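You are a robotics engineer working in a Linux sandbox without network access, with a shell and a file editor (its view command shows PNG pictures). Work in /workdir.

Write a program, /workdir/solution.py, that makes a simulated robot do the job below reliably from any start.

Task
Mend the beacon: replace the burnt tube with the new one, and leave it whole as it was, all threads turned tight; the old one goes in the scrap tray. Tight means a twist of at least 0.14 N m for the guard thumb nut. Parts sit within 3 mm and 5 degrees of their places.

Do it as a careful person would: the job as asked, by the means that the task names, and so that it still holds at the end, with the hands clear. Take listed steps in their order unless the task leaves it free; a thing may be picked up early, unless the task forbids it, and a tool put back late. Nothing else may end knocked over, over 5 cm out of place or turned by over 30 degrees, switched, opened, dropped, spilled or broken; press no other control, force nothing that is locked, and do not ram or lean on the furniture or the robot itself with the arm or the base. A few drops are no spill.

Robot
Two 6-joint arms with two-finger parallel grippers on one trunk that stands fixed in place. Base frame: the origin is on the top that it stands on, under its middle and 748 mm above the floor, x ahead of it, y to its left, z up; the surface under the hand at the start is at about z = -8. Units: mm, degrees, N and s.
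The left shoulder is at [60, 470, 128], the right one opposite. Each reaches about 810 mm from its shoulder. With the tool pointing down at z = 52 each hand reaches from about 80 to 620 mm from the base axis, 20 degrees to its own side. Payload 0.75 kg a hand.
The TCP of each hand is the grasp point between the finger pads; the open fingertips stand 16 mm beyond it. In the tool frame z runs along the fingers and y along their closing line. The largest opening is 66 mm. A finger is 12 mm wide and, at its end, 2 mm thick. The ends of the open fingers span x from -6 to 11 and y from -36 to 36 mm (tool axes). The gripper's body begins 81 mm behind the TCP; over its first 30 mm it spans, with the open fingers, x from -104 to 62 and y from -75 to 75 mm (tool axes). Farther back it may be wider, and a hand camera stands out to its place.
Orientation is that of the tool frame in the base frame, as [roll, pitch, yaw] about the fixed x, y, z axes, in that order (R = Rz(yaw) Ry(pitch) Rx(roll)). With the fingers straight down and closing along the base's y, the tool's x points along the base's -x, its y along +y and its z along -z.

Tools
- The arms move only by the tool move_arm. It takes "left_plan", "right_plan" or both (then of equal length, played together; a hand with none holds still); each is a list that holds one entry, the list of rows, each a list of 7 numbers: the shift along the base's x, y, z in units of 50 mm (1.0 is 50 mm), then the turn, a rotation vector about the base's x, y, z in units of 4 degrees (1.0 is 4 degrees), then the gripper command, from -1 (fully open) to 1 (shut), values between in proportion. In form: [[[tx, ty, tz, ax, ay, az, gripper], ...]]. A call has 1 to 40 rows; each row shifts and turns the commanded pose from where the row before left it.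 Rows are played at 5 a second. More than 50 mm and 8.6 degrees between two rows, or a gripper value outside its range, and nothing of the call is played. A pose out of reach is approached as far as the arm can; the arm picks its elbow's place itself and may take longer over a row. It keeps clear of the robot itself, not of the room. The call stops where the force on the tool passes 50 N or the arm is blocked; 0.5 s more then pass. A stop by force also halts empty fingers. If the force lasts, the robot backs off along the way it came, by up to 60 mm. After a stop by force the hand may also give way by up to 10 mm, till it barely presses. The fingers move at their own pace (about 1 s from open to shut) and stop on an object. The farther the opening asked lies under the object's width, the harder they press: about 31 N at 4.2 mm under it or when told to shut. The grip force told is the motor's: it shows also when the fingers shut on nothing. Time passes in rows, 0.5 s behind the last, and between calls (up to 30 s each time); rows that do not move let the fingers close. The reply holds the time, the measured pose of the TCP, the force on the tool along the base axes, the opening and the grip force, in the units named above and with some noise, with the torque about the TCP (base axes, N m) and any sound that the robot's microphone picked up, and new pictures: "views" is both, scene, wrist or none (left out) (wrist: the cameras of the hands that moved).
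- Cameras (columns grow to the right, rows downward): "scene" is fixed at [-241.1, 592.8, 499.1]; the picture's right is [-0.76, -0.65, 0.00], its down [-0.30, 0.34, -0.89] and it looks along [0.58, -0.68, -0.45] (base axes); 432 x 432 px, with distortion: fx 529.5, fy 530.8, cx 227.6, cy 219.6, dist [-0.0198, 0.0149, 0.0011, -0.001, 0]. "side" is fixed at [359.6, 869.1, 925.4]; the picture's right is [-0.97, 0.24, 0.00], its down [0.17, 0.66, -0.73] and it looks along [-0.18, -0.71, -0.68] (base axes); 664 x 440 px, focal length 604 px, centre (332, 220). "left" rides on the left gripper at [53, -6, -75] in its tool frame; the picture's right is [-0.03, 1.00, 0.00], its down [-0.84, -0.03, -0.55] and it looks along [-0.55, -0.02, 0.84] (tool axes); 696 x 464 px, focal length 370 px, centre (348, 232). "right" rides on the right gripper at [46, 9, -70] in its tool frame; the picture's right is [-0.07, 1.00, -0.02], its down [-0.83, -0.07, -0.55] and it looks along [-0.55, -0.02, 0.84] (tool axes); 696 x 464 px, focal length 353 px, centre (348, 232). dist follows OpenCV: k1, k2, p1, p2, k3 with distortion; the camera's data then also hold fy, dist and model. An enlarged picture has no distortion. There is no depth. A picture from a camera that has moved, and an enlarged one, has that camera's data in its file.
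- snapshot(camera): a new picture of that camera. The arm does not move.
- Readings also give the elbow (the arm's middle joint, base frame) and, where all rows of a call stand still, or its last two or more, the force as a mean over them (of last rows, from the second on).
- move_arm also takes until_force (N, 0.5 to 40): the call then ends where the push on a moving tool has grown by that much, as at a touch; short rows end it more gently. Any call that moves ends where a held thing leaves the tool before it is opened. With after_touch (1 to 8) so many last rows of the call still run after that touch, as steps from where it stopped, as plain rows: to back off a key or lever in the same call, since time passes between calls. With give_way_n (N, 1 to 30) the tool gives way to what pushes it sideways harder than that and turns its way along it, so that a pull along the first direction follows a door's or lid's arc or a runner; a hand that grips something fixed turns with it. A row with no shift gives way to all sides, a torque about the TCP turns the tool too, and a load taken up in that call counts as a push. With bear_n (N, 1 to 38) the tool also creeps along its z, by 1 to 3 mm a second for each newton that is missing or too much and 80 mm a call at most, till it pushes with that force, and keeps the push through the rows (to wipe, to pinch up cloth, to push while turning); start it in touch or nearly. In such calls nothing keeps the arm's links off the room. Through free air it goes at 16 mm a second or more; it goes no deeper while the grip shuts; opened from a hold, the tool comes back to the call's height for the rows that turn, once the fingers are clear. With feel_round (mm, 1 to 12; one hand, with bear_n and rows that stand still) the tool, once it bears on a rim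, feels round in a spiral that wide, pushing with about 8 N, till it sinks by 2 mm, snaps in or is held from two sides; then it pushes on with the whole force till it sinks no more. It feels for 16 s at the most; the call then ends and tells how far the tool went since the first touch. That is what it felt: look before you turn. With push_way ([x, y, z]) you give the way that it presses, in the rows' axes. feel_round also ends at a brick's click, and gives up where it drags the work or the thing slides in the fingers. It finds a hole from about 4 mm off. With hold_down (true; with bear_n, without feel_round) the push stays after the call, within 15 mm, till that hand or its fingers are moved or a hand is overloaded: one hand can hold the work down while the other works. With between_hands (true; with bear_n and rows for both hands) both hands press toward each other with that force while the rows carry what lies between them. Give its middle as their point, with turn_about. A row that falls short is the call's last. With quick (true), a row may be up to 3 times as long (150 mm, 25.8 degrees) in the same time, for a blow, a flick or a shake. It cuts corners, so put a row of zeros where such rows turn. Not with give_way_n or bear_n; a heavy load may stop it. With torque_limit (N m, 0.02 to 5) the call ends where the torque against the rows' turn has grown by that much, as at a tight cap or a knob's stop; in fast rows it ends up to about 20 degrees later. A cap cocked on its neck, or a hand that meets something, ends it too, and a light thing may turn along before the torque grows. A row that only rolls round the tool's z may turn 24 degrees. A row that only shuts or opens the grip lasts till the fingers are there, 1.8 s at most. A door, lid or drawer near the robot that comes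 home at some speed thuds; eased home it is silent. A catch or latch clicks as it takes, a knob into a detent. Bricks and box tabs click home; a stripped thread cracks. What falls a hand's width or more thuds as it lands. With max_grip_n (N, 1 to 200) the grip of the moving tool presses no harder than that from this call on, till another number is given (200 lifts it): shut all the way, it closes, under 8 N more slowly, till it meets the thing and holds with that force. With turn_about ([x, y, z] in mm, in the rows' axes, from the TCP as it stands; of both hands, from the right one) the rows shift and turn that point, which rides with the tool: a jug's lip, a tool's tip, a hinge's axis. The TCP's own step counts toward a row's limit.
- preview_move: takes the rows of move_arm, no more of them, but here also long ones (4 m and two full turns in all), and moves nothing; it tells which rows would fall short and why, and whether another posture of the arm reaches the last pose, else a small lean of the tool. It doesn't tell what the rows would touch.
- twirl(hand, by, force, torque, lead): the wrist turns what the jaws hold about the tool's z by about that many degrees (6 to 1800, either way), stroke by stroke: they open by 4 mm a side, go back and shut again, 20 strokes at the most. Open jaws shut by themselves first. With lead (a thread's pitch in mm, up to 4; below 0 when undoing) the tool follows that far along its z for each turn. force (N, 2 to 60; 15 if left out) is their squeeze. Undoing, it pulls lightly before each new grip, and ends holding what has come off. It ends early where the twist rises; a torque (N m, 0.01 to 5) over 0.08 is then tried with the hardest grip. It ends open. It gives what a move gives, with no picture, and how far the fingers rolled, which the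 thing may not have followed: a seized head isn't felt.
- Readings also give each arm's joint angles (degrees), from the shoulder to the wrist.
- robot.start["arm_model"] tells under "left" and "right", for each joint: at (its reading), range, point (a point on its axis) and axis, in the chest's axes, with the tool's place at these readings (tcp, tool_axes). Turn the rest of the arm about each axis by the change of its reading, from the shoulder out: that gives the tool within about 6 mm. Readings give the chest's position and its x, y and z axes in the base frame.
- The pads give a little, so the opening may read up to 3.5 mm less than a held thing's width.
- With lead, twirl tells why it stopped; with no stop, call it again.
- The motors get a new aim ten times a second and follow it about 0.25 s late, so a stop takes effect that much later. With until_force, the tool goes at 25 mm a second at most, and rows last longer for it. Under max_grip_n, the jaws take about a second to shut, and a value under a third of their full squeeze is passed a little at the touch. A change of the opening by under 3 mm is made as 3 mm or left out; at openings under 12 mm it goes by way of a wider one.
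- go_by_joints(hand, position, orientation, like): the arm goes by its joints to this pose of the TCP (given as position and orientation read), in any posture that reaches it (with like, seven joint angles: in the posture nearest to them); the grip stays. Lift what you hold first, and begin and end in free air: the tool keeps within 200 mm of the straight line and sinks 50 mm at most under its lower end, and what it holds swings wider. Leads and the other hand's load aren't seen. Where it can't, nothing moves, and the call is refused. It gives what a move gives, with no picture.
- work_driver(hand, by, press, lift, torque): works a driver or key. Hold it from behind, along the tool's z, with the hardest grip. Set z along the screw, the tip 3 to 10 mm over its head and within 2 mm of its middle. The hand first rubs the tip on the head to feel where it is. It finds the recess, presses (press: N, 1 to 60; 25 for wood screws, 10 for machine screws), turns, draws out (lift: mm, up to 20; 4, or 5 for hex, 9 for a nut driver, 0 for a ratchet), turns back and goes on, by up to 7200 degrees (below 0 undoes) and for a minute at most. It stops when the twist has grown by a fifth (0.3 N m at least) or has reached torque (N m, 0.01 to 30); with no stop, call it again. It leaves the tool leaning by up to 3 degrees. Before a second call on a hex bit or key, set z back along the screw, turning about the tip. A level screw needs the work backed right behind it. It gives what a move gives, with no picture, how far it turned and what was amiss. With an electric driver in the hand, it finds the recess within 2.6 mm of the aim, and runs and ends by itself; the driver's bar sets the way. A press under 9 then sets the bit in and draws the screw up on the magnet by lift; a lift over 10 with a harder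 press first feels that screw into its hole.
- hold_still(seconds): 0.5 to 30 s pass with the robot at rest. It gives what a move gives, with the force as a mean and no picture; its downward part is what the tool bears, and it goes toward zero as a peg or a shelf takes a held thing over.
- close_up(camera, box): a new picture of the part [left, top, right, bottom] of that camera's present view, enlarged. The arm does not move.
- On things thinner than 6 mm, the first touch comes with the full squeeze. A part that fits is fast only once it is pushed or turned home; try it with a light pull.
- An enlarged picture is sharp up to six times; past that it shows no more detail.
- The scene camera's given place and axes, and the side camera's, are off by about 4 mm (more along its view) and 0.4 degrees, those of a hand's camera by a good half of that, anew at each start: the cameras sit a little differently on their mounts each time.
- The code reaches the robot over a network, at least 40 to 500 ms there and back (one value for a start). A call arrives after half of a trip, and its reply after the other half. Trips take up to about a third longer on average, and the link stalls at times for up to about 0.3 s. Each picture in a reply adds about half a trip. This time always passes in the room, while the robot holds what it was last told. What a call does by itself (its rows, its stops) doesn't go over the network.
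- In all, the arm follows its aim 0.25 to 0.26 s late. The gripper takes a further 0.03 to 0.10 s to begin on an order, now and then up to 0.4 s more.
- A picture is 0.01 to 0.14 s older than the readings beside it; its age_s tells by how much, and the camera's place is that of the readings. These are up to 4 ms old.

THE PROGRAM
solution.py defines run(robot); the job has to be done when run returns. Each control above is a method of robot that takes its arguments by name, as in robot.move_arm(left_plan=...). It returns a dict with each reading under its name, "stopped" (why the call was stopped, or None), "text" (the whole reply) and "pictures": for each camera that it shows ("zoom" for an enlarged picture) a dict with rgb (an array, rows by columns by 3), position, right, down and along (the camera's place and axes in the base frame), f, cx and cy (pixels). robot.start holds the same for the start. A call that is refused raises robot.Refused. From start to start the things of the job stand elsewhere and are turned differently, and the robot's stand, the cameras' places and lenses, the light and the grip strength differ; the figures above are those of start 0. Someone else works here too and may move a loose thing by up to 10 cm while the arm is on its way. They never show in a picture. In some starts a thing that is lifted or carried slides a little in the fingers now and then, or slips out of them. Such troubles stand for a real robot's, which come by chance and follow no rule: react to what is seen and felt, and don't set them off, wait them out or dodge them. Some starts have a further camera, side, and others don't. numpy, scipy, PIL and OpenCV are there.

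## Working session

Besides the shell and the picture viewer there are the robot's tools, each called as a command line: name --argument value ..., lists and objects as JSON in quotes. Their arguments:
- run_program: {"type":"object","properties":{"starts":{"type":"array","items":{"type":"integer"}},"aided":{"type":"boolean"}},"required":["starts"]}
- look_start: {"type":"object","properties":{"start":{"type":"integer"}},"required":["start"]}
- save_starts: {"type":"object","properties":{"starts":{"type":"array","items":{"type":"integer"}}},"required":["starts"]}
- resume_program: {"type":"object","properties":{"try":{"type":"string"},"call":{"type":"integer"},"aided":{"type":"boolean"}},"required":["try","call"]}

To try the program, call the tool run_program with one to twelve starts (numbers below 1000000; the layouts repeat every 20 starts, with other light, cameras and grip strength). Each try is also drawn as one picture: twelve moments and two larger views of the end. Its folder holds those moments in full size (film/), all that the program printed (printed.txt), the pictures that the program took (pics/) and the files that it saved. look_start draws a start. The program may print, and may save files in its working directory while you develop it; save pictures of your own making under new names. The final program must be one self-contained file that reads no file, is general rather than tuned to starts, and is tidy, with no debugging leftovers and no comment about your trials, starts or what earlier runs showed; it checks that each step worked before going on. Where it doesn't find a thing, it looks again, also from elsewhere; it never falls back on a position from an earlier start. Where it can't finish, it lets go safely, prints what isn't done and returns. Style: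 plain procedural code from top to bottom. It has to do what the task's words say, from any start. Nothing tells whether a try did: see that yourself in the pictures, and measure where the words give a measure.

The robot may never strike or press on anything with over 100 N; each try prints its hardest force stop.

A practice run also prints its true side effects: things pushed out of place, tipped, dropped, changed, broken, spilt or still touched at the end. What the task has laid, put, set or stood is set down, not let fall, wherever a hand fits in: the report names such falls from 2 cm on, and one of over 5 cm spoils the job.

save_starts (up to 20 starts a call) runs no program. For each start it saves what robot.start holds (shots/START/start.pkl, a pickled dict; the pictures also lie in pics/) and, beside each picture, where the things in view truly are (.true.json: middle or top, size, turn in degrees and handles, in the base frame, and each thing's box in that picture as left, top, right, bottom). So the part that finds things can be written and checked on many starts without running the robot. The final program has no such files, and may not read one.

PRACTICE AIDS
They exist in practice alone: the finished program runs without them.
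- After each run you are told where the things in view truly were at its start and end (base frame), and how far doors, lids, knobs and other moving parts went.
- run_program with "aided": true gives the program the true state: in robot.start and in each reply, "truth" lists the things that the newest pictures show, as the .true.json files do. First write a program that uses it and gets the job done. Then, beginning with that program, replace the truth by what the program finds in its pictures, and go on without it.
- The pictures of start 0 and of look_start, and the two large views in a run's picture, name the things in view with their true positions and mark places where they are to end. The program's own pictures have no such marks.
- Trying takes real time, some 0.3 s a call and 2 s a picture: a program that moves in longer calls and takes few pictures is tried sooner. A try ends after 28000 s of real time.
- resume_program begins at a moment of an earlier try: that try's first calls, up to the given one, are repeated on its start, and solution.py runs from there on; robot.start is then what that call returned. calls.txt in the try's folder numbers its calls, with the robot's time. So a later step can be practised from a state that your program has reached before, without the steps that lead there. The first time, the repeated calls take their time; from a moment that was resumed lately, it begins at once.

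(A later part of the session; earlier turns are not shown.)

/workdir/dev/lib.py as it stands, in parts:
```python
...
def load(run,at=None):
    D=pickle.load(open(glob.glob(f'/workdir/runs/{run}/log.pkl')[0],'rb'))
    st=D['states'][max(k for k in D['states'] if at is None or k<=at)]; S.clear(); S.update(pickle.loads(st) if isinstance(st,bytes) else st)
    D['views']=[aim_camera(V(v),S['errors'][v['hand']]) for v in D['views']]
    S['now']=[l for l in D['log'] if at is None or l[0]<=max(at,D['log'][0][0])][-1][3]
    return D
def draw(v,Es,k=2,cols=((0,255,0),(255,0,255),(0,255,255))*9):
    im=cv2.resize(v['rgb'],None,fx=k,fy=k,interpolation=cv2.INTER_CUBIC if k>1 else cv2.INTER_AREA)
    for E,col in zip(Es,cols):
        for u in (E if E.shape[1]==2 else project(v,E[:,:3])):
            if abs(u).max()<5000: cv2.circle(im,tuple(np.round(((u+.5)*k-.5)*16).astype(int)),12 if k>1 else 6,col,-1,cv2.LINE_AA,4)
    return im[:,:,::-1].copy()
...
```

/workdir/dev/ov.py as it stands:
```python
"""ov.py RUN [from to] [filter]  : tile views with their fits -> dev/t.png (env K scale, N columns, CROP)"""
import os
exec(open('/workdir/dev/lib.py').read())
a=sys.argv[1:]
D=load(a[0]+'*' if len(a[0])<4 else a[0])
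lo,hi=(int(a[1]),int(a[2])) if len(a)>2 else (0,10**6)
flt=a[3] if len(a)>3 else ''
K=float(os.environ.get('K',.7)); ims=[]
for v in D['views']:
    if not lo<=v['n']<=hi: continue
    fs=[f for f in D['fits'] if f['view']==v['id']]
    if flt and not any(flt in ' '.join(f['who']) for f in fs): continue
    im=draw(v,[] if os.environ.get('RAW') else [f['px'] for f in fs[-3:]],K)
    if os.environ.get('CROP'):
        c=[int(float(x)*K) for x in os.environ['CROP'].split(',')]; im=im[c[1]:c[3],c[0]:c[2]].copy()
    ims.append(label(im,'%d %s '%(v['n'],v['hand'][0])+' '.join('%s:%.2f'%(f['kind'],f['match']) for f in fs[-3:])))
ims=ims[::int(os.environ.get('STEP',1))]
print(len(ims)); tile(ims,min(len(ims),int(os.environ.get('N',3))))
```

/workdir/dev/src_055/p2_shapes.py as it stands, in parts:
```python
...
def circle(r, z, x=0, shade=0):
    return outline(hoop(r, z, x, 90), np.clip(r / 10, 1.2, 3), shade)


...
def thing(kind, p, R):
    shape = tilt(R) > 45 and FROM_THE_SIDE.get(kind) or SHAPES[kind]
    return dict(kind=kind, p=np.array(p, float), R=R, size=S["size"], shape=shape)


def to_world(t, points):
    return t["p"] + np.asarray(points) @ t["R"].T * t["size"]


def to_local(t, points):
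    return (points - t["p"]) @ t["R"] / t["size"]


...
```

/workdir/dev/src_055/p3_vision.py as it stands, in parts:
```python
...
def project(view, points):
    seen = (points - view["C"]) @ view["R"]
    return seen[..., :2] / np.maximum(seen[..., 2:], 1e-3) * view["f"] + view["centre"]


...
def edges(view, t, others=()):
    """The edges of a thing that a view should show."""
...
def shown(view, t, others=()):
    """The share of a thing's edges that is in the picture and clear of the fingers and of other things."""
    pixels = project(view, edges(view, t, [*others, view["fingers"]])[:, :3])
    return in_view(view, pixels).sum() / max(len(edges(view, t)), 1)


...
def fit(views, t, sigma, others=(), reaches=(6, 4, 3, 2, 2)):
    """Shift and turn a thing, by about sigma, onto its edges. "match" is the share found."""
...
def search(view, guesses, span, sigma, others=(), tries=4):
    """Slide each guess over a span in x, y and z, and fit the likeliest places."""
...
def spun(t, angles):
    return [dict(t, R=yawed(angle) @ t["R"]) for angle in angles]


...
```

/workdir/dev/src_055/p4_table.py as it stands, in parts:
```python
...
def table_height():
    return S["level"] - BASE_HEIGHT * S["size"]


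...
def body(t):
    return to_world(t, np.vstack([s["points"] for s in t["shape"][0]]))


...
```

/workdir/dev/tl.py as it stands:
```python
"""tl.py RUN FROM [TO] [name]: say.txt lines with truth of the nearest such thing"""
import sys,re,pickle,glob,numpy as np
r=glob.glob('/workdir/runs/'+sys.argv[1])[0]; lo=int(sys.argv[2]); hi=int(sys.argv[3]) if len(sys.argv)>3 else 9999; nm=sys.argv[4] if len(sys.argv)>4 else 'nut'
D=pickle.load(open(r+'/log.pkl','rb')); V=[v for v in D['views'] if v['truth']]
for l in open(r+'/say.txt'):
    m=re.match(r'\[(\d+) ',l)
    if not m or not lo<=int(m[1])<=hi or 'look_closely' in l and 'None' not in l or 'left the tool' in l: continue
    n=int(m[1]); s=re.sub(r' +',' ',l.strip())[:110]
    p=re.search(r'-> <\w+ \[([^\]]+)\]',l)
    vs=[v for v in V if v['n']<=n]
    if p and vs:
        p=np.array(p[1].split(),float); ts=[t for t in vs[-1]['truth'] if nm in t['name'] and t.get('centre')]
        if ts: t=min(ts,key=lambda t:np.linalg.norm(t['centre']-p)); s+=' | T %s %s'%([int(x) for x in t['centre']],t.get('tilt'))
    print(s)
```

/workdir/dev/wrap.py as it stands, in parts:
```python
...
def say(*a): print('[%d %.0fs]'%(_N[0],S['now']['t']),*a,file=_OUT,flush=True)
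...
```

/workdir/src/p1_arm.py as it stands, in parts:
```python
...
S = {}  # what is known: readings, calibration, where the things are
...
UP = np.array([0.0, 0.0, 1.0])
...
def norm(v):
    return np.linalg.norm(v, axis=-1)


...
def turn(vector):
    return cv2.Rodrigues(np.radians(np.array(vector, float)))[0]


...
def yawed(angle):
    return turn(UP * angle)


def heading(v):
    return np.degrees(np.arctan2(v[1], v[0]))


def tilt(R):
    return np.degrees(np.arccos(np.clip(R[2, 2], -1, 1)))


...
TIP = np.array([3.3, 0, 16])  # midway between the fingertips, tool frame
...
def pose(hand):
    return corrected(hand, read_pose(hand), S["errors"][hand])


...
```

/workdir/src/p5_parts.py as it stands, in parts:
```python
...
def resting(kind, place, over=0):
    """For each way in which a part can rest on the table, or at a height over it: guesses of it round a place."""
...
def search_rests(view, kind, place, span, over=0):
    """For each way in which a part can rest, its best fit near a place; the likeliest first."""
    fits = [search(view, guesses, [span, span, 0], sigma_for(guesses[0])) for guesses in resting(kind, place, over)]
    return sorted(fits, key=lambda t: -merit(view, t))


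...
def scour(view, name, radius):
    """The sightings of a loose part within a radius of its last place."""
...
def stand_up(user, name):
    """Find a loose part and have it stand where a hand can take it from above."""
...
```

run_program --starts '[158,159,161,162,163,164,165,166,167,168,169,170]' --aided true

```text
start 158: the program ran to its end; ended at 2297 s after 1578 calls; force stops 0; side effects: none; picture: runs/057_start158/film.png
truly, at the start (base frame, mm): beacon base middle [208.0, 59.0, 23.0], turned -45.0 degrees; new tube middle [396.0, 43.0, 11.0], turned -44.0 degrees; amber dome middle [208.0, 59.0, 65.0], turned -45.0 degrees; wire guard middle [208.0, 59.0, 78.0], turned -45.0 degrees; guard thumb nut middle [168.0, 100.0, 43.0], turned -45.0 degrees; guard thumb nut middle [249.0, 18.0, 43.0], turned -45.0 degrees; scrap top [318.0, -140.0, 0.0], turned -84.0 degrees; spare tube holder middle [309.0, 200.0, 33.0], turned -18.0 degrees; scrap tray middle [318.0, -140.0, 14.0], turned -84.0 degrees; leaflet middle [579.0, -47.0, 135.0], turned -90.0 degrees; fuse bin middle [543.0, 412.0, 62.0], turned -87.0 degrees
truly, at the end (base frame, mm): beacon base middle [211.0, 50.0, 23.0], turned -47.0 degrees; new tube middle [211.0, 50.0, 48.0], turned -47.0 degrees; amber dome middle [211.0, 50.0, 65.0], turned -37.0 degrees; wire guard middle [212.0, 50.0, 78.0], turned -47.0 degrees; guard thumb nut middle [172.0, 92.0, 43.0], turned -178.0 degrees; guard thumb nut middle [250.0, 8.0, 43.0], turned -6.0 degrees; burnt tube middle [316.0, -128.0, 26.0], turned 86.0 degrees; scrap top [320.0, -139.0, 0.0], turned -84.0 degrees; spare tube holder middle [309.0, 200.0, 33.0], turned -18.0 degrees; fuse bin middle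 [543.0, 412.0, 62.0], turned -87.0 degrees; scrap tray middle [320.0, -139.0, 14.0], turned -84.0 degrees
DROP new tube; DROP first nut;

start 159: the program ran to its end; ended at 2357 s after 1510 calls; force stops 0; side effects: none; picture: runs/057_start159/film.png
truly, at the start (base frame, mm): beacon base middle [207.0, 67.0, 26.0], turned -116.0 degrees; new tube middle [318.0, 389.0, 13.0], turned -136.0 degrees; amber dome middle [207.0, 67.0, 69.0], turned -116.0 degrees; wire guard middle [207.0, 67.0, 82.0], turned -116.0 degrees; guard thumb nut middle [232.0, 120.0, 46.0], turned -116.0 degrees; guard thumb nut middle [181.0, 14.0, 47.0], turned -98.0 degrees; scrap top [204.0, -252.0, 2.0], turned -109.0 degrees; leaflet middle [433.0, -11.0, 129.0], turned -104.0 degrees; spare tube holder middle [317.0, 250.0, 36.0], turned -168.0 degrees; scrap tray middle [204.0, -252.0, 15.0], turned -109.0 degrees; alarm clock middle [333.0, -520.0, 80.0], turned -174.0 degrees
truly, at the end (base frame, mm): beacon base middle [202.0, 70.0, 26.0], turned -109.0 degrees; new tube middle [202.0, 70.0, 51.0], turned -109.0 degrees; amber dome middle [204.0, 70.0, 69.0], turned -115.0 degrees; wire guard middle [202.0, 70.0, 82.0], turned -110.0 degrees; guard thumb nut middle [221.0, 125.0, 46.0], turned -101.0 degrees; guard thumb nut middle [183.0, 14.0, 46.0], turned -17.0 degrees; burnt tube middle [205.0, -270.0, 18.0], turned 0.0 degrees; scrap top [204.0, -252.0, 2.0], turned -109.0 degrees; spare tube holder middle [317.0, 250.0, 36.0], turned -168.0 degrees; alarm clock middle [333.0, -520.0, 80.0], turned -174.0 degrees; scrap tray middle [204.0, -252.0, 15.0], turned -109.0 degrees; fuse bin middle [556.0, 496.0, 58.0], turned -109.0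 degrees; leaflet middle [433.0, -11.0, 129.0], turned -104.0 degrees
DROP guard; DROP new tube;

start 161: the program ran to its end; ended at 2414 s after 1478 calls; force stops 1, the hardest at 60 N; side effects: none; picture: runs/057_start161/film.png
truly, at the start (base frame, mm): beacon base middle [228.0, -30.0, 27.0], turned -59.0 degrees; new tube middle [280.0, 101.0, 14.0], turned -38.0 degrees; amber dome middle [228.0, -30.0, 69.0], turned -59.0 degrees; wire guard middle [228.0, -30.0, 82.0], turned -59.0 degrees; guard thumb nut middle [199.0, 20.0, 46.0], turned -59.0 degrees; guard thumb nut middle [258.0, -80.0, 46.0], turned -59.0 degrees; scrap top [277.0, -273.0, 3.0], turned -95.0 degrees; leaflet middle [478.0, 108.0, 141.0], turned -92.0 degrees; scrap tray middle [277.0, -273.0, 16.0], turned -95.0 degrees; spare tube holder middle [266.0, 338.0, 9.0], turned -55.0 degrees; alarm clock middle [495.0, -515.0, 72.0], turned -116.0 degrees
truly, at the end (base frame, mm): beacon base middle [217.0, -30.0, 27.0], turned -53.0 degrees; new tube middle [217.0, -30.0, 52.0], turned -53.0 degrees; reflector ring middle [218.0, -30.0, 43.0], turned -53.0 degrees; amber dome middle [219.0, -29.0, 69.0], turned -52.0 degrees; wire guard middle [218.0, -29.0, 82.0], turned -53.0 degrees; guard thumb nut middle [183.0, 17.0, 46.0], turned 17.0 degrees; guard thumb nut middle [252.0, -76.0, 46.0], turned -105.0 degrees; burnt tube middle [273.0, -268.0, 29.0], turned 159.0 degrees; scrap top [278.0, -272.0, 3.0], turned -96.0 degrees; scrap tray middle [278.0, -272.0, 16.0], turned -96.0 degrees; spare tube holder middle [266.0, 338.0, 9.0], turned -55.0 degrees; fuse bin middle [444.0, 512.0, 64.0], turned -108.0 degrees; alarm clock middle [495.0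, -515.0, 72.0], turned -116.0 degrees; leaflet middle [478.0, 108.0, 141.0], turned -92.0 degrees
DROP second nut;

start 162: the program ran to its end; ended at 1031 s after 473 calls; force stops 0; side effects: none; picture: runs/057_start162/film.png
truly, at the start (base frame, mm): beacon base middle [157.0, 206.0, 25.0], turned -96.0 degrees; new tube middle [434.0, 438.0, 13.0], turned -146.0 degrees; amber dome middle [157.0, 206.0, 67.0], turned -96.0 degrees; wire guard middle [157.0, 206.0, 80.0], turned -96.0 degrees; guard thumb nut middle [163.0, 263.0, 46.0], turned 36.0 degrees; guard thumb nut middle [152.0, 148.0, 46.0], turned 144.0 degrees; scrap top [406.0, -192.0, 2.0], turned -71.0 degrees; alarm clock middle [652.0, -440.0, 75.0], turned -127.0 degrees; spare tube holder middle [334.0, 418.0, 7.0], turned -121.0 degrees; scrap tray middle [406.0, -192.0, 17.0], turned -71.0 degrees; fuse bin middle [490.0, 631.0, 65.0], turned -90.0 degrees; leaflet middle [521.0, 130.0, 134.0], turned -86.0 degrees
truly, at the end (base frame, mm): beacon base middle [159.0, 205.0, 25.0], turned -97.0 degrees; new tube middle [305.0, 182.0, 28.0], turned -108.0 degrees; amber dome middle [161.0, 204.0, 67.0], turned -96.0 degrees; wire guard middle [276.0, 583.0, 32.0], turned -151.0 degrees; guard thumb nut middle [267.0, 247.0, 5.0], turned 61.0 degrees; guard thumb nut middle [250.0, 127.0, 5.0], turned -40.0 degrees; scrap top [406.0, -192.0, 2.0], turned -71.0 degrees; spare tube holder middle [334.0, 418.0, 7.0], turned -121.0 degrees; scrap tray middle [406.0, -192.0, 17.0], turned -71.0 degrees; leaflet middle [521.0, 130.0, 134.0], turned -86.0 degrees; fuse bin middle [490.0, 631.0, 65.0], turned -90.0 degrees; alarm clock middle [652.0, -440.0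, 75.0], turned -127.0 degrees
DROP guard; Stopped by RuntimeError('the guard was not found'). Not done: take off the guard; take off the dome; take off the lens; take off the ring; put the burnt tube in the tray; put on the new tube; put on the ring; put on the lens; put on the dome; put on the guard; turn the first nut tight; turn the second nut tight

start 163: the program ran to its end; ended at 2611 s after 1561 calls; force stops 0; side effects: none; picture: runs/057_start163/film.png
truly, at the start (base frame, mm): beacon base middle [241.0, 7.0, 22.0], turned -76.0 degrees; new tube middle [166.0, 283.0, 9.0], turned -135.0 degrees; amber dome middle [241.0, 7.0, 66.0], turned -76.0 degrees; wire guard middle [241.0, 7.0, 79.0], turned -76.0 degrees; guard thumb nut middle [226.0, 65.0, 44.0], turned 96.0 degrees; guard thumb nut middle [255.0, -51.0, 44.0], turned -10.0 degrees; scrap top [284.0, -259.0, -2.0], turned -95.0 degrees; leaflet middle [469.0, 81.0, 121.0], turned -99.0 degrees; scrap tray middle [284.0, -259.0, 13.0], turned -95.0 degrees; spare tube holder middle [304.0, 351.0, 33.0], turned -93.0 degrees; alarm clock middle [431.0, -556.0, 73.0], turned -159.0 degrees
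truly, at the end (base frame, mm): beacon base middle [244.0, 5.0, 22.0], turned -77.0 degrees; new tube middle [244.0, 5.0, 48.0], turned -77.0 degrees; amber dome middle [243.0, 5.0, 66.0], turned -77.0 degrees; wire guard middle [244.0, 5.0, 79.0], turned 102.0 degrees; guard thumb nut middle [230.0, 63.0, 43.0], turned -75.0 degrees; guard thumb nut middle [257.0, -53.0, 43.0], turned -124.0 degrees; burnt tube middle [292.0, -259.0, 14.0], turned -145.0 degrees; scrap top [285.0, -257.0, -2.0], turned -95.0 degrees; spare tube holder middle [304.0, 351.0, 33.0], turned -93.0 degrees; scrap tray middle [285.0, -257.0, 13.0], turned -95.0 degrees; alarm clock middle [431.0, -556.0, 73.0], turned -159.0 degrees; fuse bin middle [537.0, 514.0, 54.0], turned -95.0 degrees; leaflet middle [477.0, 79.0, 121.0], turned -99.0 degrees
DROP guard; DROP burnt tube;

start 164: the program ran to its end; ended at 777 s after 380 calls; force stops 0; side effects: none; picture: runs/057_start164/film.png
truly, at the start (base frame, mm): beacon base middle [151.0, 179.0, 25.0], turned -29.0 degrees; new tube middle [278.0, 249.0, 12.0], turned -80.0 degrees; amber dome middle [151.0, 179.0, 68.0], turned -29.0 degrees; wire guard middle [151.0, 179.0, 81.0], turned -29.0 degrees; guard thumb nut middle [100.0, 207.0, 46.0], turned -173.0 degrees; guard thumb nut middle [202.0, 150.0, 46.0], turned 95.0 degrees; scrap top [354.0, -195.0, 1.0], turned -94.0 degrees; spare tube holder middle [247.0, 396.0, 7.0], turned -123.0 degrees; alarm clock middle [662.0, -427.0, 71.0], turned -59.0 degrees; leaflet middle [463.0, 181.0, 126.0], turned -75.0 degrees; scrap tray middle [354.0, -195.0, 15.0], turned -94.0 degrees; fuse bin middle [355.0, 619.0, 58.0], turned -77.0 degrees
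truly, at the end (base frame, mm): beacon base middle [152.0, 175.0, 25.0], turned -32.0 degrees; new tube middle [312.0, 81.0, 12.0], turned 177.0 degrees; amber dome middle [151.0, 173.0, 68.0], turned -31.0 degrees; wire guard middle [152.0, 175.0, 81.0], turned -32.0 degrees; guard thumb nut middle [102.0, 206.0, 46.0], turned -176.0 degrees; guard thumb nut middle [51.0, 358.0, 6.0], turned 96.0 degrees; scrap top [354.0, -195.0, 1.0], turned -94.0 degrees; spare tube holder middle [247.0, 396.0, 7.0], turned -123.0 degrees; leaflet middle [466.0, 182.0, 126.0], turned -76.0 degrees; scrap tray middle [354.0, -195.0, 15.0], turned -94.0 degrees; fuse bin middle [362.0, 620.0, 58.0], turned -78.0 degrees
DROP first nut; DROP first nut; DROP first nut; Stopped by RuntimeError('the first nut was not found'). Not done: take off the first nut; take off the second nut; take off the guard; take off the dome; take off the lens; take off the ring; put the burnt tube in the tray; put on the new tube; put on the ring; put on the lens; put on the dome; put on the guard; turn the first nut tight; turn the second nut tight

start 165: the program ran to its end; ended at 1467 s after 901 calls; force stops 0; side effects: none; picture: runs/057_start165/film.png
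truly, at the start (base frame, mm): beacon base middle [249.0, 62.0, 20.0], turned -127.0 degrees; new tube middle [402.0, 136.0, 8.0], turned -33.0 degrees; amber dome middle [249.0, 62.0, 64.0], turned -127.0 degrees; wire guard middle [249.0, 62.0, 77.0], turned -127.0 degrees; guard thumb nut middle [286.0, 110.0, 42.0], turned 128.0 degrees; guard thumb nut middle [213.0, 15.0, 42.0], turned 9.0 degrees; scrap top [362.0, -290.0, -4.0], turned -95.0 degrees; scrap tray middle [362.0, -290.0, 10.0], turned -95.0 degrees; spare tube holder middle [392.0, 253.0, 2.0], turned -88.0 degrees; leaflet middle [577.0, 49.0, 117.0], turned -87.0 degrees
truly, at the end (base frame, mm): beacon base middle [246.0, 71.0, 20.0], turned -124.0 degrees; new tube middle [246.0, 71.0, 46.0], turned -124.0 degrees; amber dome middle [248.0, 72.0, 64.0], turned -121.0 degrees; wire guard middle [63.0, 118.0, 27.0], turned 38.0 degrees; guard thumb nut middle [305.0, 187.0, -1.0], turned -78.0 degrees; guard thumb nut middle [151.0, 112.0, -1.0], turned -47.0 degrees; burnt tube middle [364.0, -284.0, 23.0], turned -22.0 degrees; scrap top [363.0, -290.0, -4.0], turned -95.0 degrees; scrap tray middle [363.0, -290.0, 10.0], turned -95.0 degrees; spare tube holder middle [392.0, 253.0, 2.0], turned -88.0 degrees; fuse bin middle [573.0, 527.0, 60.0], turned -80.0 degrees
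DROP guard; Stopped by RuntimeError('the guard was not found'). Not done: put on the guard; turn the first nut tight; turn the second nut tight

start 166: the program ran to its end; ended at 1863 s after 1018 calls; force stops 0; side effects: none; picture: runs/057_start166/film.png
truly, at the start (base frame, mm): beacon base middle [175.0, 117.0, 25.0], turned -92.0 degrees; new tube middle [348.0, 324.0, 12.0], turned 132.0 degrees; amber dome middle [175.0, 117.0, 69.0], turned -92.0 degrees; wire guard middle [175.0, 117.0, 82.0], turned -92.0 degrees; guard thumb nut middle [177.0, 177.0, 46.0], turned -92.0 degrees; guard thumb nut middle [172.0, 57.0, 47.0], turned 20.0 degrees; scrap top [215.0, -211.0, 0.0], turned 97.0 degrees; alarm clock middle [464.0, -557.0, 73.0], turned -57.0 degrees; spare tube holder middle [335.0, 176.0, 6.0], turned -125.0 degrees; leaflet middle [453.0, -165.0, 128.0], turned -101.0 degrees; scrap tray middle [215.0, -211.0, 14.0], turned 97.0 degrees; fuse bin middle [519.0, 437.0, 54.0], turned -85.0 degrees
truly, at the end (base frame, mm): beacon base middle [178.0, 109.0, 25.0], turned -111.0 degrees; new tube middle [178.0, 109.0, 51.0], turned -111.0 degrees; amber dome middle [178.0, 109.0, 69.0], turned -109.0 degrees; wire guard middle [256.0, 257.0, 32.0], turned -67.0 degrees; guard thumb nut middle [81.0, 131.0, 3.0], turned -123.0 degrees; guard thumb nut middle [173.0, -22.0, 3.0], turned -42.0 degrees; burnt tube middle [189.0, -231.0, 16.0], turned -173.0 degrees; scrap top [214.0, -211.0, 0.0], turned 97.0 degrees; leaflet middle [453.0, -165.0, 128.0], turned -101.0 degrees; scrap tray middle [214.0, -211.0, 14.0], turned 97.0 degrees; fuse bin middle [519.0, 437.0, 54.0], turned -85.0 degrees; spare tube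 holder middle [336.0, 176.0, 6.0], turned -126.0 degrees; alarm clock middle [464.0, -557.0, 73.0], turned -57.0 degrees
DROP guard; Stopped by RuntimeError('the guard was not found'). Not done: put on the guard; turn the first nut tight; turn the second nut tight

start 167: the program ran to its end; ended at 1668 s after 1067 calls; force stops 6, the hardest at 67 N; side effects: none; picture: runs/057_start167/film.png
truly, at the start (base frame, mm): beacon base middle [150.0, 5.0, 24.0], turned -89.0 degrees; new tube middle [208.0, 334.0, 11.0], turned -177.0 degrees; amber dome middle [150.0, 5.0, 66.0], turned -89.0 degrees; wire guard middle [150.0, 5.0, 80.0], turned -89.0 degrees; guard thumb nut middle [149.0, 64.0, 44.0], turned -89.0 degrees; guard thumb nut middle [150.0, -53.0, 44.0], turned 51.0 degrees; scrap top [259.0, -253.0, 0.0], turned -105.0 degrees; leaflet middle [471.0, 151.0, 135.0], turned -96.0 degrees; scrap tray middle [259.0, -253.0, 13.0], turned -105.0 degrees; spare tube holder middle [312.0, 406.0, 34.0], turned 140.0 degrees; alarm clock middle [483.0, -538.0, 67.0], turned -127.0 degrees
truly, at the end (base frame, mm): beacon base middle [151.0, 7.0, 24.0], turned -92.0 degrees; new tube middle [151.0, 7.0, 49.0], turned -92.0 degrees; amber dome middle [152.0, 7.0, 66.0], turned -92.0 degrees; wire guard middle [-13.0, 107.0, 26.0], turned -147.0 degrees; guard thumb nut middle [178.0, 133.0, 3.0], turned 64.0 degrees; guard thumb nut middle [164.0, -128.0, 3.0], turned -4.0 degrees; burnt tube middle [258.0, -250.0, 27.0], turned 55.0 degrees; scrap top [259.0, -253.0, 0.0], turned -105.0 degrees; spare tube holder middle [312.0, 406.0, 34.0], turned 140.0 degrees; scrap tray middle [259.0, -253.0, 13.0], turned -105.0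 degrees; leaflet middle [471.0, 151.0, 135.0], turned -96.0 degrees; fuse bin middle [477.0, 582.0, 63.0], turned -102.0 degrees; alarm clock middle [483.0, -538.0, 67.0], turned -127.0 degrees
DROP guard; Stopped by RuntimeError('the guard could not be stood up'). Not done: put on the guard; turn the first nut tight; turn the second nut tight

start 168: the program ran to its end; ended at 986 s after 457 calls; force stops 0; side effects: beacon guard was dropped, not set down; picture: runs/057_start168/film.png
truly, at the start (base frame, mm): beacon base middle [245.0, 81.0, 18.0], turned -133.0 degrees; new tube middle [260.0, 213.0, 6.0], turned 61.0 degrees; amber dome middle [245.0, 81.0, 60.0], turned -133.0 degrees; wire guard middle [245.0, 81.0, 73.0], turned -133.0 degrees; guard thumb nut middle [285.0, 123.0, 38.0], turned -133.0 degrees; guard thumb nut middle [205.0, 39.0, 39.0], turned 12.0 degrees; scrap top [359.0, -204.0, -5.0], turned -88.0 degrees; scrap tray middle [359.0, -204.0, 10.0], turned -88.0 degrees; leaflet middle [550.0, 124.0, 128.0], turned -94.0 degrees; spare tube holder middle [374.0, 439.0, 0.0], turned -133.0 degrees
truly, at the end (base frame, mm): beacon base middle [247.0, 77.0, 18.0], turned -138.0 degrees; new tube middle [102.0, 148.0, 21.0], turned 75.0 degrees; amber dome middle [247.0, 79.0, 60.0], turned -139.0 degrees; wire guard middle [189.0, 211.0, 24.0], turned -166.0 degrees; guard thumb nut middle [174.0, 147.0, -3.0], turned -139.0 degrees; guard thumb nut middle [310.0, 185.0, -3.0], turned -19.0 degrees; scrap top [359.0, -204.0, -5.0], turned -88.0 degrees; spare tube holder middle [374.0, 439.0, 0.0], turned -133.0 degrees; scrap tray middle [359.0, -204.0, 10.0], turned -88.0 degrees; leaflet middle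 [550.0, 124.0, 128.0], turned -94.0 degrees; fuse bin middle [534.0, 586.0, 49.0], turned -48.0 degrees; alarm clock middle [633.0, -384.0, 71.0], turned -93.0 degrees
DROP guard; Stopped by RuntimeError('the guard was not found'). Not done: take off the guard; take off the dome; take off the lens; take off the ring; put the burnt tube in the tray; put on the new tube; put on the ring; put on the lens; put on the dome; put on the guard; turn the first nut tight; turn the second nut tight

start 169: the program ran to its end; ended at 1696 s after 787 calls; force stops 0; side effects: beacon burnt was dropped, not set down; picture: runs/057_start169/film.png
truly, at the start (base frame, mm): beacon base middle [133.0, 111.0, 25.0], turned -99.0 degrees; new tube middle [264.0, -71.0, 13.0], turned -158.0 degrees; amber dome middle [133.0, 111.0, 67.0], turned -99.0 degrees; wire guard middle [133.0, 111.0, 81.0], turned -99.0 degrees; guard thumb nut middle [142.0, 168.0, 46.0], turned 169.0 degrees; guard thumb nut middle [124.0, 54.0, 45.0], turned -99.0 degrees; scrap top [146.0, -209.0, 2.0], turned -74.0 degrees; alarm clock middle [423.0, -662.0, 80.0], turned -113.0 degrees; fuse bin middle [527.0, 412.0, 63.0], turned -102.0 degrees; leaflet middle [476.0, -161.0, 127.0], turned -95.0 degrees; spare tube holder middle [352.0, 215.0, 7.0], turned -148.0 degrees; speaker middle [636.0, 681.0, 76.0], turned -110.0 degrees; scrap tray middle [146.0, -209.0, 14.0], turned -74.0 degrees
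truly, at the end (base frame, mm): beacon base middle [133.0, 111.0, 25.0], turned -112.0 degrees; new tube middle [-41.0, 168.0, 28.0], turned -171.0 degrees; reflector ring middle [39.0, 159.0, 5.0], turned -113.0 degrees; clear inner lens middle [8.0, 250.0, 27.0], turned -112.0 degrees; amber dome middle [262.0, 282.0, 34.0], turned -114.0 degrees; wire guard middle [308.0, 87.0, 43.0], turned -113.0 degrees; guard thumb nut middle [251.0, 164.0, 4.0], turned -150.0 degrees; guard thumb nut middle [174.0, -17.0, 4.0], turned 133.0 degrees; scrap top [146.0, -209.0, 2.0], turned -74.0 degrees; leaflet middle [476.0, -161.0, 127.0], turned -95.0 degrees; fuse bin middle [527.0, 412.0, 63.0], turned -102.0 degrees; spare tube holder middle [352.0, 215.0, 7.0], turned -148.0 degrees; scrap tray middle [146.0, -209.0, 14.0], turned -74.0 degrees; alarm clock middle [423.0, -662.0, 80.0], turned -113.0 degrees
DROP second nut; DROP burnt tube; Stopped by RuntimeError('the burnt tube was not found'). Not done: put the burnt tube in the tray; put on the new tube; put on the ring; put on the lens; put on the dome; put on the guard; turn the first nut tight; turn the second nut tight

start 170: the program ran to its end; ended at 2127 s after 1450 calls; force stops 0; side effects: none; picture: runs/057_start170/film.png
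truly, at the start (base frame, mm): beacon base middle [287.0, 93.0, 27.0], turned -121.0 degrees; new tube middle [284.0, 231.0, 14.0], turned -44.0 degrees; amber dome middle [286.0, 92.0, 73.0], turned -122.0 degrees; wire guard middle [287.0, 93.0, 87.0], turned -121.0 degrees; guard thumb nut middle [318.0, 147.0, 49.0], turned -121.0 degrees; guard thumb nut middle [255.0, 40.0, 50.0], turned -167.0 degrees; scrap top [229.0, -145.0, 2.0], turned -171.0 degrees; scrap tray middle [229.0, -145.0, 14.0], turned -171.0 degrees; leaflet middle [512.0, -22.0, 139.0], turned -107.0 degrees; spare tube holder middle [380.0, 284.0, 8.0], turned -45.0 degrees
truly, at the end (base frame, mm): beacon base middle [282.0, 95.0, 27.0], turned -111.0 degrees; new tube middle [282.0, 95.0, 54.0], turned -111.0 degrees; amber dome middle [282.0, 95.0, 73.0], turned -112.0 degrees; wire guard middle [282.0, 95.0, 87.0], turned -111.0 degrees; guard thumb nut middle [304.0, 153.0, 49.0], turned -103.0 degrees; guard thumb nut middle [260.0, 37.0, 49.0], turned -24.0 degrees; burnt tube middle [227.0, -140.0, 30.0], turned 13.0 degrees; scrap top [229.0, -145.0, 2.0], turned -171.0 degrees; spare tube holder middle [380.0, 284.0, 8.0], turned -45.0 degrees; alarm clock middle [426.0, -568.0, 76.0], turned -172.0 degrees; scrap tray middle [229.0, -145.0, 14.0], turned -171.0 degrees; fuse bin middle [634.0, 415.0, 61.0], turned -82.0 degrees; leaflet middle [512.0, -22.0, 139.0], turned -107.0 degrees
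DROP guard;
```

```bash
cd /workdir; for s in 162 165 166 168 167; do echo == $s; n=$(grep "DROP guard" runs/057_start$s/say.txt | tail -1 | sed 's/\[\([0-9]*\).*/\1/'); python dev/tl.py 057_start$s $n 9999 guard | grep -v "MARK\|real" | cut -c1-135 | uniq -f2 -c | head -24; done
```

```text
== 162
      1 [339 671s] DROP guard [129. 215.54 109.79] [ -3.94 -29.5 84.72]
      1 [345 681s] sight_on_beacon(left guard 0) -> None
      1 [348 686s] look_closely(left guard) -> None
      1 [356 734s] find(left guard) -> <guard [ 2.8 217.6 31.8] yaw 23.7 tilt 96.0 m 0.86> | T [-13, 257, 30] 96
      1 [368 752s] pick_up(guard (left right)) -> left
      1 [387 782s] look_closely(left guard) -> None
      1 [395 822s] find(left guard) -> <guard [312. 655.7 31.3] yaw 101.4 tilt 95.6 m 0.78> | T [277, 645, 30] 96
      1 [410 847s] pick_up(guard (left right)) -> None
      1 [413 851s] look_closely(left guard) -> None
      1 [422 891s] find(left guard) -> <guard [281.5 549. 42.8] yaw 169.8 tilt 113.0 m 0.84> | T [297, 585, 28] 113
      1 [437 916s] pick_up(guard (left right)) -> None
      1 [440 920s] look_closely(left guard) -> None
== 165
      1 [852 1265s] DROP guard [184.88 46.19 114.99] [ 53.83 -28.93 92.01]
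      6 [857 1274s] look_closely(left guard) -> None
== 166
      1 [900 1493s] DROP guard [216.65 210.66 115.67] [-106.82 -2.13 87.24]
      1 [905 1503s] look_closely(left guard) -> None
      1 [917 1622s] find(left guard) -> <guard [250.3 219.4 31. ] yaw -74.4 tilt 96.4 m 0.72> | T [292, 233, 30] 96
      1 [934 1647s] pick_up(guard (left right)) -> None
      1 [941 1664s] find(left guard) -> <guard [232.8 259.1 31.9] yaw -102.2 tilt 96.4 m 0.68> | T [275, 246, 30] 96
      1 [959 1691s] pick_up(guard (left right)) -> None
      1 [966 1707s] find(left guard) -> <guard [211.6 242.8 43.3] yaw -102.0 tilt 113.9 m 0.74> | T [251, 233, 28] 113
      1 [981 1731s] pick_up(guard (left right)) -> None
      1 [984 1735s] look_closely(left guard) -> None
== 168
      1 [358 667s] DROP guard [236.57 158.33 104.66] [-49.28 -69.64 86.62]
      1 [364 676s] look_closely(left guard) -> None
      1 [372 723s] find(left guard) -> <guard [152.1 152.6 33.1] yaw 27.7 tilt 112.0 m 0.78> | T [174, 147, -3] 0
      1 [391 746s] pick_up(guard (left right)) -> None
      1 [394 749s] look_closely(left guard) -> None
      1 [402 795s] find(left guard) -> <guard [209.5 170.4 25. ] yaw 58.6 tilt 96.2 m 0.77> | T [173, 193, 23] 96
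      1 [416 814s] pick_up(guard (left right)) -> None
      3 [419 821s] look_closely(left guard) -> None
== 167
      1 [825 1221s] DROP guard [ 95. 99.57 113.93] [-90.78 -57.68 86.97]
      1 [830 1231s] look_closely(left guard) -> None
      1 [840 1280s] find(left guard) -> <guard [17.6 64. 31.3] yaw -1.0 tilt 95.7 m 0.78> | T [19, 105, 29] 96
      1 [856 1309s] pick_up(guard (left right)) -> None
      1 [865 1329s] find(left guard) -> <guard [ 7.7 62.9 41.6] yaw -3.1 tilt 112.9 m 0.84> | T [13, 101, 26] 113
      1 [873 1343s] ! stopped in row 1 (left hand): the force on the tool passed its limit a [-0.04, 0.04]
      1 [879 1350s] pick_up(guard (left right)) -> None
      1 [887 1369s] find(left guard) -> <guard [12.5 68.3 41.9] yaw 8.8 tilt 112.7 m 0.78> | T [8, 106, 26] 113
      1 [895 1382s] ! stopped in row 1 (left hand): the force on the tool passed its limit a [0.02, 0.06]
      1 [901 1390s] pick_up(guard (left right)) -> None
      1 [909 1408s] find(left guard) -> <guard [11.7 64.8 41.4] yaw 7.7 tilt 112.8 m 0.77> | T [9, 103, 26] 113
      1 [916 1421s] ! stopped in row 1 (left hand): the force on the tool passed its limit a [0.05, 0.02]
      1 [922 1428s] pick_up(guard (left right)) -> None
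      1 [930 1444s] find(left guard) -> <guard [11.5 65.1 41.8] yaw 8.4 tilt 112.9 m 0.77> | T [8, 103, 26] 113
      1 [939 1458s] ! stopped in row 1 (left hand): the force on the tool passed its limit a [-0.26, 0.08]
      1 [945 1465s] pick_up(guard (left right)) -> None
      1 [953 1480s] find(left guard) -> <guard [12.6 67.6 41.8] yaw 14.9 tilt 112.4 m 0.78> | T [4, 105, 26] 113
      1 [969 1502s] pick_up(guard (left right)) -> None
      1 [977 1521s] find(left guard) -> <guard [12.4 70.2 41.8] yaw 21.4 tilt 112.4 m 0.79> | T [-1, 106, 26] 113
      1 [994 1543s] pick_up(guard (left right)) -> None
      1 [1002 1562s] find(left guard) -> <guard [12.5 70.4 41.9] yaw 22.1 tilt 112.4 m 0.79> | T [-1, 106, 26] 113
      1 [1011 1578s] ! stopped in row 1 (left hand): the force on the tool passed its limit a [-0.07, 0.05]
      1 [1017 1584s] pick_up(guard (left right)) -> None
      1 [1025 1600s] find(left guard) -> <guard [11.5 70.2 41.8] yaw 22.7 tilt 112.4 m 0.78> | T [-2, 105, 26] 113
```

```bash
cd /workdir && cat > dev/g3.py <<'E'
exec(open('/workdir/dev/lib.py').read())
import re
for r in sorted(glob.glob('runs/0[45][4-9]_*/say.txt')):
    ms=re.findall(r'\[(\d+) \S+ +pick_up\(guard.*-> (\w+)',open(r).read())
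    if not ms: continue
    run=r.split('/')[1]; D=load(run)
    for n,res in ms[:4]:
        n=int(n); L=[l for l in D['log'] if n-16<=l[0]<=n]
        f=[f for f in D['fits'] if f['n']<n and f['kind']=='guard' and 'pick_up' in f['who'] and 'measure_hold' not in f['who']][-1]
        h=D['views'][f['view']]['hand']; L=[l for l in L if l[0]>f['n'] and l[1]=='move_arm']
        g=[l for l in L if l[2].get('max_grip_n')==25]
        if not L: print(run,n,'no approach',round(f['match'],2)); continue
        l=g[0] if g else min(L,key=lambda l:l[3][h+'_position'][2]); S['now']=l[3]; p,R=pose(h)
        loc=to_local(f,p+R@(TIP-[0,0,3.5])); Rl=f['R'].T@R
        print(run,n,res,'tilt %.0f skew %.0f cam %s close-dir %.0f'%(tilt(f['R']),np.degrees(np.arccos(-Rl[2,2])),'top' if Rl[2,0]>0 else 'bot',(heading(Rl[:,1])+90)%180-90),'pad',loc.round(1),'w',l[3][h+'_width'],'m %.2f'%f['match'],'Fz',l[3][h+'_ft_force'][2])
E
python dev/g3.py; K=.6 N=3 python dev/ov.py 057_start166 917 985 pick_up; cp dev/t.png dev/a.png; K=.45 N=4 python dev/ov.py 057_start165 853 866
```

```text
045_start54 430 None tilt 113 skew 89 cam bot close-dir -22 pad [-1.2 16.  82.4] w 36.7 m 0.64 Fz 7.9
045_start54 447 left tilt 112 skew 71 cam bot close-dir -1 pad [ 0.8 -2.1 85.7] w 21.9 m 0.77 Fz 1.9
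054_start142 408 None tilt 113 skew 90 cam bot close-dir -1 pad [-1.2 -2.2 87. ] w 0.0 m 0.79 Fz 0.7
057_start159 421 left tilt 95 skew 44 cam top close-dir 21 pad [-1.9 -0.5 84.5] w 21.3 m 0.67 Fz 0.4
057_start162 368 left tilt 96 skew 90 cam top close-dir -40 pad [-0.3  0.5 88.4] w 20.8 m 0.70 Fz 1.5
057_start162 410 None tilt 95 skew 70 cam top close-dir 20 pad [ 0.3  1.6 84.5] w 0.0 m 0.64 Fz 1.6
057_start162 437 None tilt 112 skew 89 cam bot close-dir -21 pad [-0.3 -0.4 86.7] w 0.0 m 0.67 Fz 1.3
057_start163 347 left tilt 112 skew 89 cam top close-dir 20 pad [ 0.6 -1.8 89.4] w 21.2 m 0.74 Fz 4.5
057_start163 383 None tilt 95 skew 71 cam bot close-dir -20 pad [ 0.7 -2.1 84.8] w 0.2 m 0.83 Fz 0.9
057_start163 405 None tilt 112 skew 70 cam bot close-dir -21 pad [ 2.7 -2.2 83.2] w 0.0 m 0.77 Fz 0.6
057_start163 434 None tilt 96 skew 72 cam bot close-dir -39 pad [ 0.2 -1.9 84.8] w 2.8 m 0.76 Fz 2.3
057_start166 934 None tilt 96 skew 80 cam top close-dir -40 pad [ 0.3  4.4 88.3] w 0.0 m 0.60 Fz -3.4
057_start166 959 None tilt 96 skew 89 cam bot close-dir 3 pad [-2.5  5.  87.4] w 0.0 m 0.57 Fz -2.8
057_start166 981 None tilt 114 skew 90 cam bot close-dir -20 pad [ 0.6  0.4 86.8] w 0.0 m 0.69 Fz 1.5
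057_start167 856 None tilt 96 skew 72 cam bot close-dir 0 pad [ 1.7  2.5 89.6] w 0.0 m 0.78 Fz 2.8
057_start167 879 None tilt 112 skew 67 cam bot close-dir -20 pad [ -0.9 -17.3  75.5] w 35.4 m 0.65 Fz 14.2
057_start167 901 None tilt 112 skew 68 cam bot close-dir 0 pad [ -1.3 -24.2  74.3] w 34.7 m 0.64 Fz 24.0
057_start167 922 None tilt 112 skew 69 cam top close-dir 0 pad [ -1.5 -25.7  74. ] w 34.9 m 0.68 Fz 27.4
057_start168 391 None tilt 113 skew 92 cam top close-dir -21 pad [ 2.4 -2.6 90.2] w 0.4 m 0.61 Fz 0.6
057_start168 416 None tilt 95 skew 70 cam bot close-dir -21 pad [ 1.   1.3 85.8] w 2.8 m 0.65 Fz 1.1
3
5
```

View /workdir/dev/a.png

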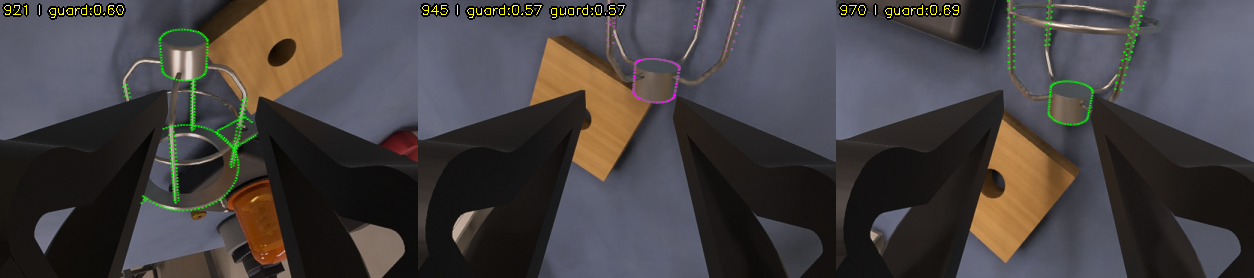

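View /workdir/dev/t.png

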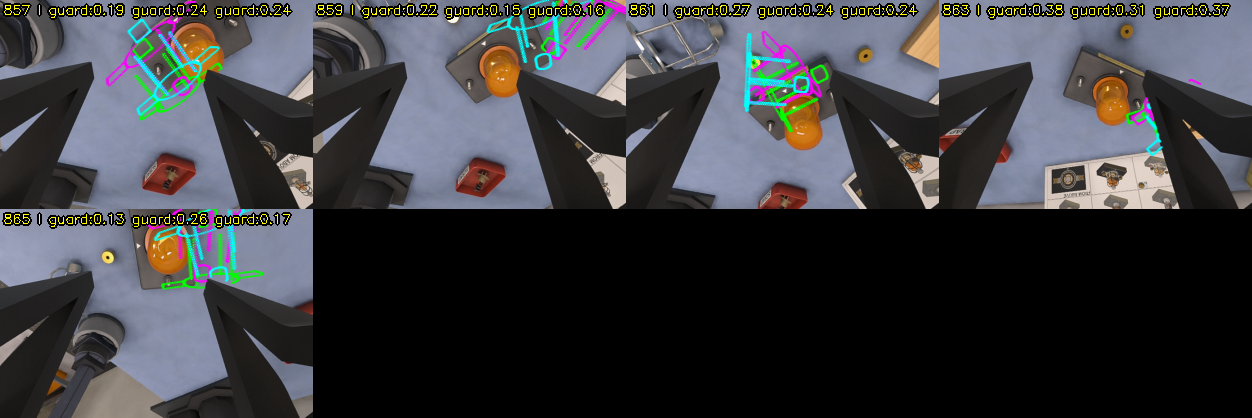

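```bash
cd /workdir && cat > dev/g4.py <<'E'
exec(open('/workdir/dev/lib.py').read())
for run,n0 in (('057_start166',982),('057_start168',417),('057_start162',438),('057_start165',857),('054_start133',410)):
    D=load(run,n0); out=[]; t0=time.time()
    for v in [v for v in D['views'] if v['n']>=n0]:
        T=[t for t in v['truth'] or [] if t['name']=='wire guard']
        if not T: continue
        c=np.array(T[0]['centre']); g=resting('guard',c)[2][0]
        if shown(v,g)<.6 or norm(c-v['C'])>480 or len(out)>5: continue
        S['things']['guard']=resting('guard',c+[14,-17,0])[0][0]
        u=search_rests(v,'guard',c+[14,-17,0],32)[0]; h=scour(v,'guard',0)
        out.append('%d d%.0f m%.2f t%.0f e%.0f h%d'%(v['n'],norm(c-v['C']),u['match'],tilt(u['R']),norm(to_world(u,UP*46)-c),len(h)))
    print(run,T and T[0]['tilt'],' | '.join(out),'%.0fs'%(time.time()-t0))
E
python dev/g4.py
```

```text
057_start166 124 984 d239 m0.26 t0 e14 h0 | 987 d346 m0.26 t0 e15 h0 | 989 d358 m0.31 t114 e8 h0 | 991 d332 m0.30 t0 e10 h0 | 998 d414 m0.49 t99 e14 h0 | 1002 d434 m0.34 t116 e9 h0 12s
057_start168 124 419 d239 m0.32 t0 e43 h0 | 421 d313 m0.35 t0 e30 h0 | 423 d324 m0.47 t112 e5 h0 | 425 d323 m0.40 t114 e6 h0 | 432 d399 m0.34 t0 e11 h0 | 434 d416 m0.55 t116 e7 h1 11s
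057_start162 124 440 d280 m0.36 t0 e18 h0 | 442 d336 m0.41 t116 e11 h0 | 444 d344 m0.34 t113 e11 h0 | 446 d324 m0.30 t0 e11 h0 | 461 d422 m0.31 t0 e13 h0 8s
057_start165 124 861 d260 m0.44 t102 e12 h0 | 876 d392 m0.32 t0 e10 h0 4s
054_start133 96 412 d409 m0.86 t96 e7 h1 | 420 d419 m0.88 t96 e7 h3 | 436 d247 m0.81 t96 e7 h1 | 438 d257 m0.82 t96 e7 h1 9s
```

```bash
cd /workdir && python - <<'E'
exec(open('/workdir/dev/lib.py').read())
ims=[]
for run,ns in (('057_start168',(419,421,423)),('057_start162',(440,442,444))):
    D=load(run,max(ns)); vs=[v for v in D['views'] if v['n'] in ns]
    T=[t for v in vs for t in v['truth'] or [] if t['name'].startswith('wire')][0]
    best=None
    for roll in (-45,-20,0,20,45):
        for h in (50,57,64):
            t=thing('guard',np.r_[T['centre'][:2],table_height()+h*S['size']],turn([124,0,0])@yawed(roll))
            gs=[dict(u,p=u['p']-(body(u).mean(0)-u['p'])*[.7,.7,0]) for u in spun(t,range(0,360,10))]
            u=search(vs[0],gs,[30,30,0],[4,4,4,5,5,8],tries=6); u=fit(vs,u,[4,4,4,5,5,8],reaches=(10,6,4,3,2,2))
            if not best or u['match']>best['match']: best=u
    print(run,best['match'],(best['p'][2]-table_height())/S['size'],Rotation.from_matrix(best['R']).as_euler('ZXZ',degrees=True),[round(float(to_world(best,s['points'])[:,2].min()-table_height())) for s in best['shape'][0]])
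    v=vs[0]; u=project(v,to_world(best,UP*50)).astype(int); ims.append(cv2.resize(draw(v,[edges(v,best)],2)[max(0,2*u[1]-220):2*u[1]+220,2*u[0]-220:2*u[0]+220],(440,440)))
D=load('057_start166',970); v=[v for v in D['views'] if v['n']==970][0]; f=[f for f in D['fits'] if f['n']==970][-1]
W=np.vstack([to_world(f,np.array([[r*.7071*a,r*.7071*b,z] for r,z in ((34,62),(34,68),(30,76),(22,81),(11,83))])) for a in(1,-1) for b in(1,-1)])
im=cv2.resize(v['rgb'],None,fx=2,fy=2)[:,:,::-1].copy()
for q in project(v,W): cv2.circle(im,tuple((2*q).astype(int)),3,(0,255,0),-1)
ims.append(im[:440,560:1060]); cv2.imwrite('dev/t.png',np.hstack(ims))
import collections; C=collections.Counter()
for r in glob.glob('runs/0[345]*/say.txt'):
    if 'stand_up(left guard' in open(r).read() or 'stand_up(right guard' in open(r).read():
        try: D=pickle.load(open(r[:-7]+'log.pkl','rb'))
        except: continue
        c=collections.Counter(t.get('tilt') for v in D['views'] for t in v.get('truth') or [] if t['name']=='wire guard'); C.update(k for k,n in c.items() if n>2 and k and k>10)
print(C)
E
```

```text
057_start168 0.5372048659647718 60.39169962302936 [-75.31 124.29  -0.1 ] [0, -8, 26, 48, 48, 4, 43, 4, 43]
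057_start162 0.5013212620093981 61.259869757384635 [119.2  121.83  -1.01] [3, -5, 26, 48, 49, 7, 46, 6, 45]
Counter({96: 8, 113: 6, 124: 4})
```

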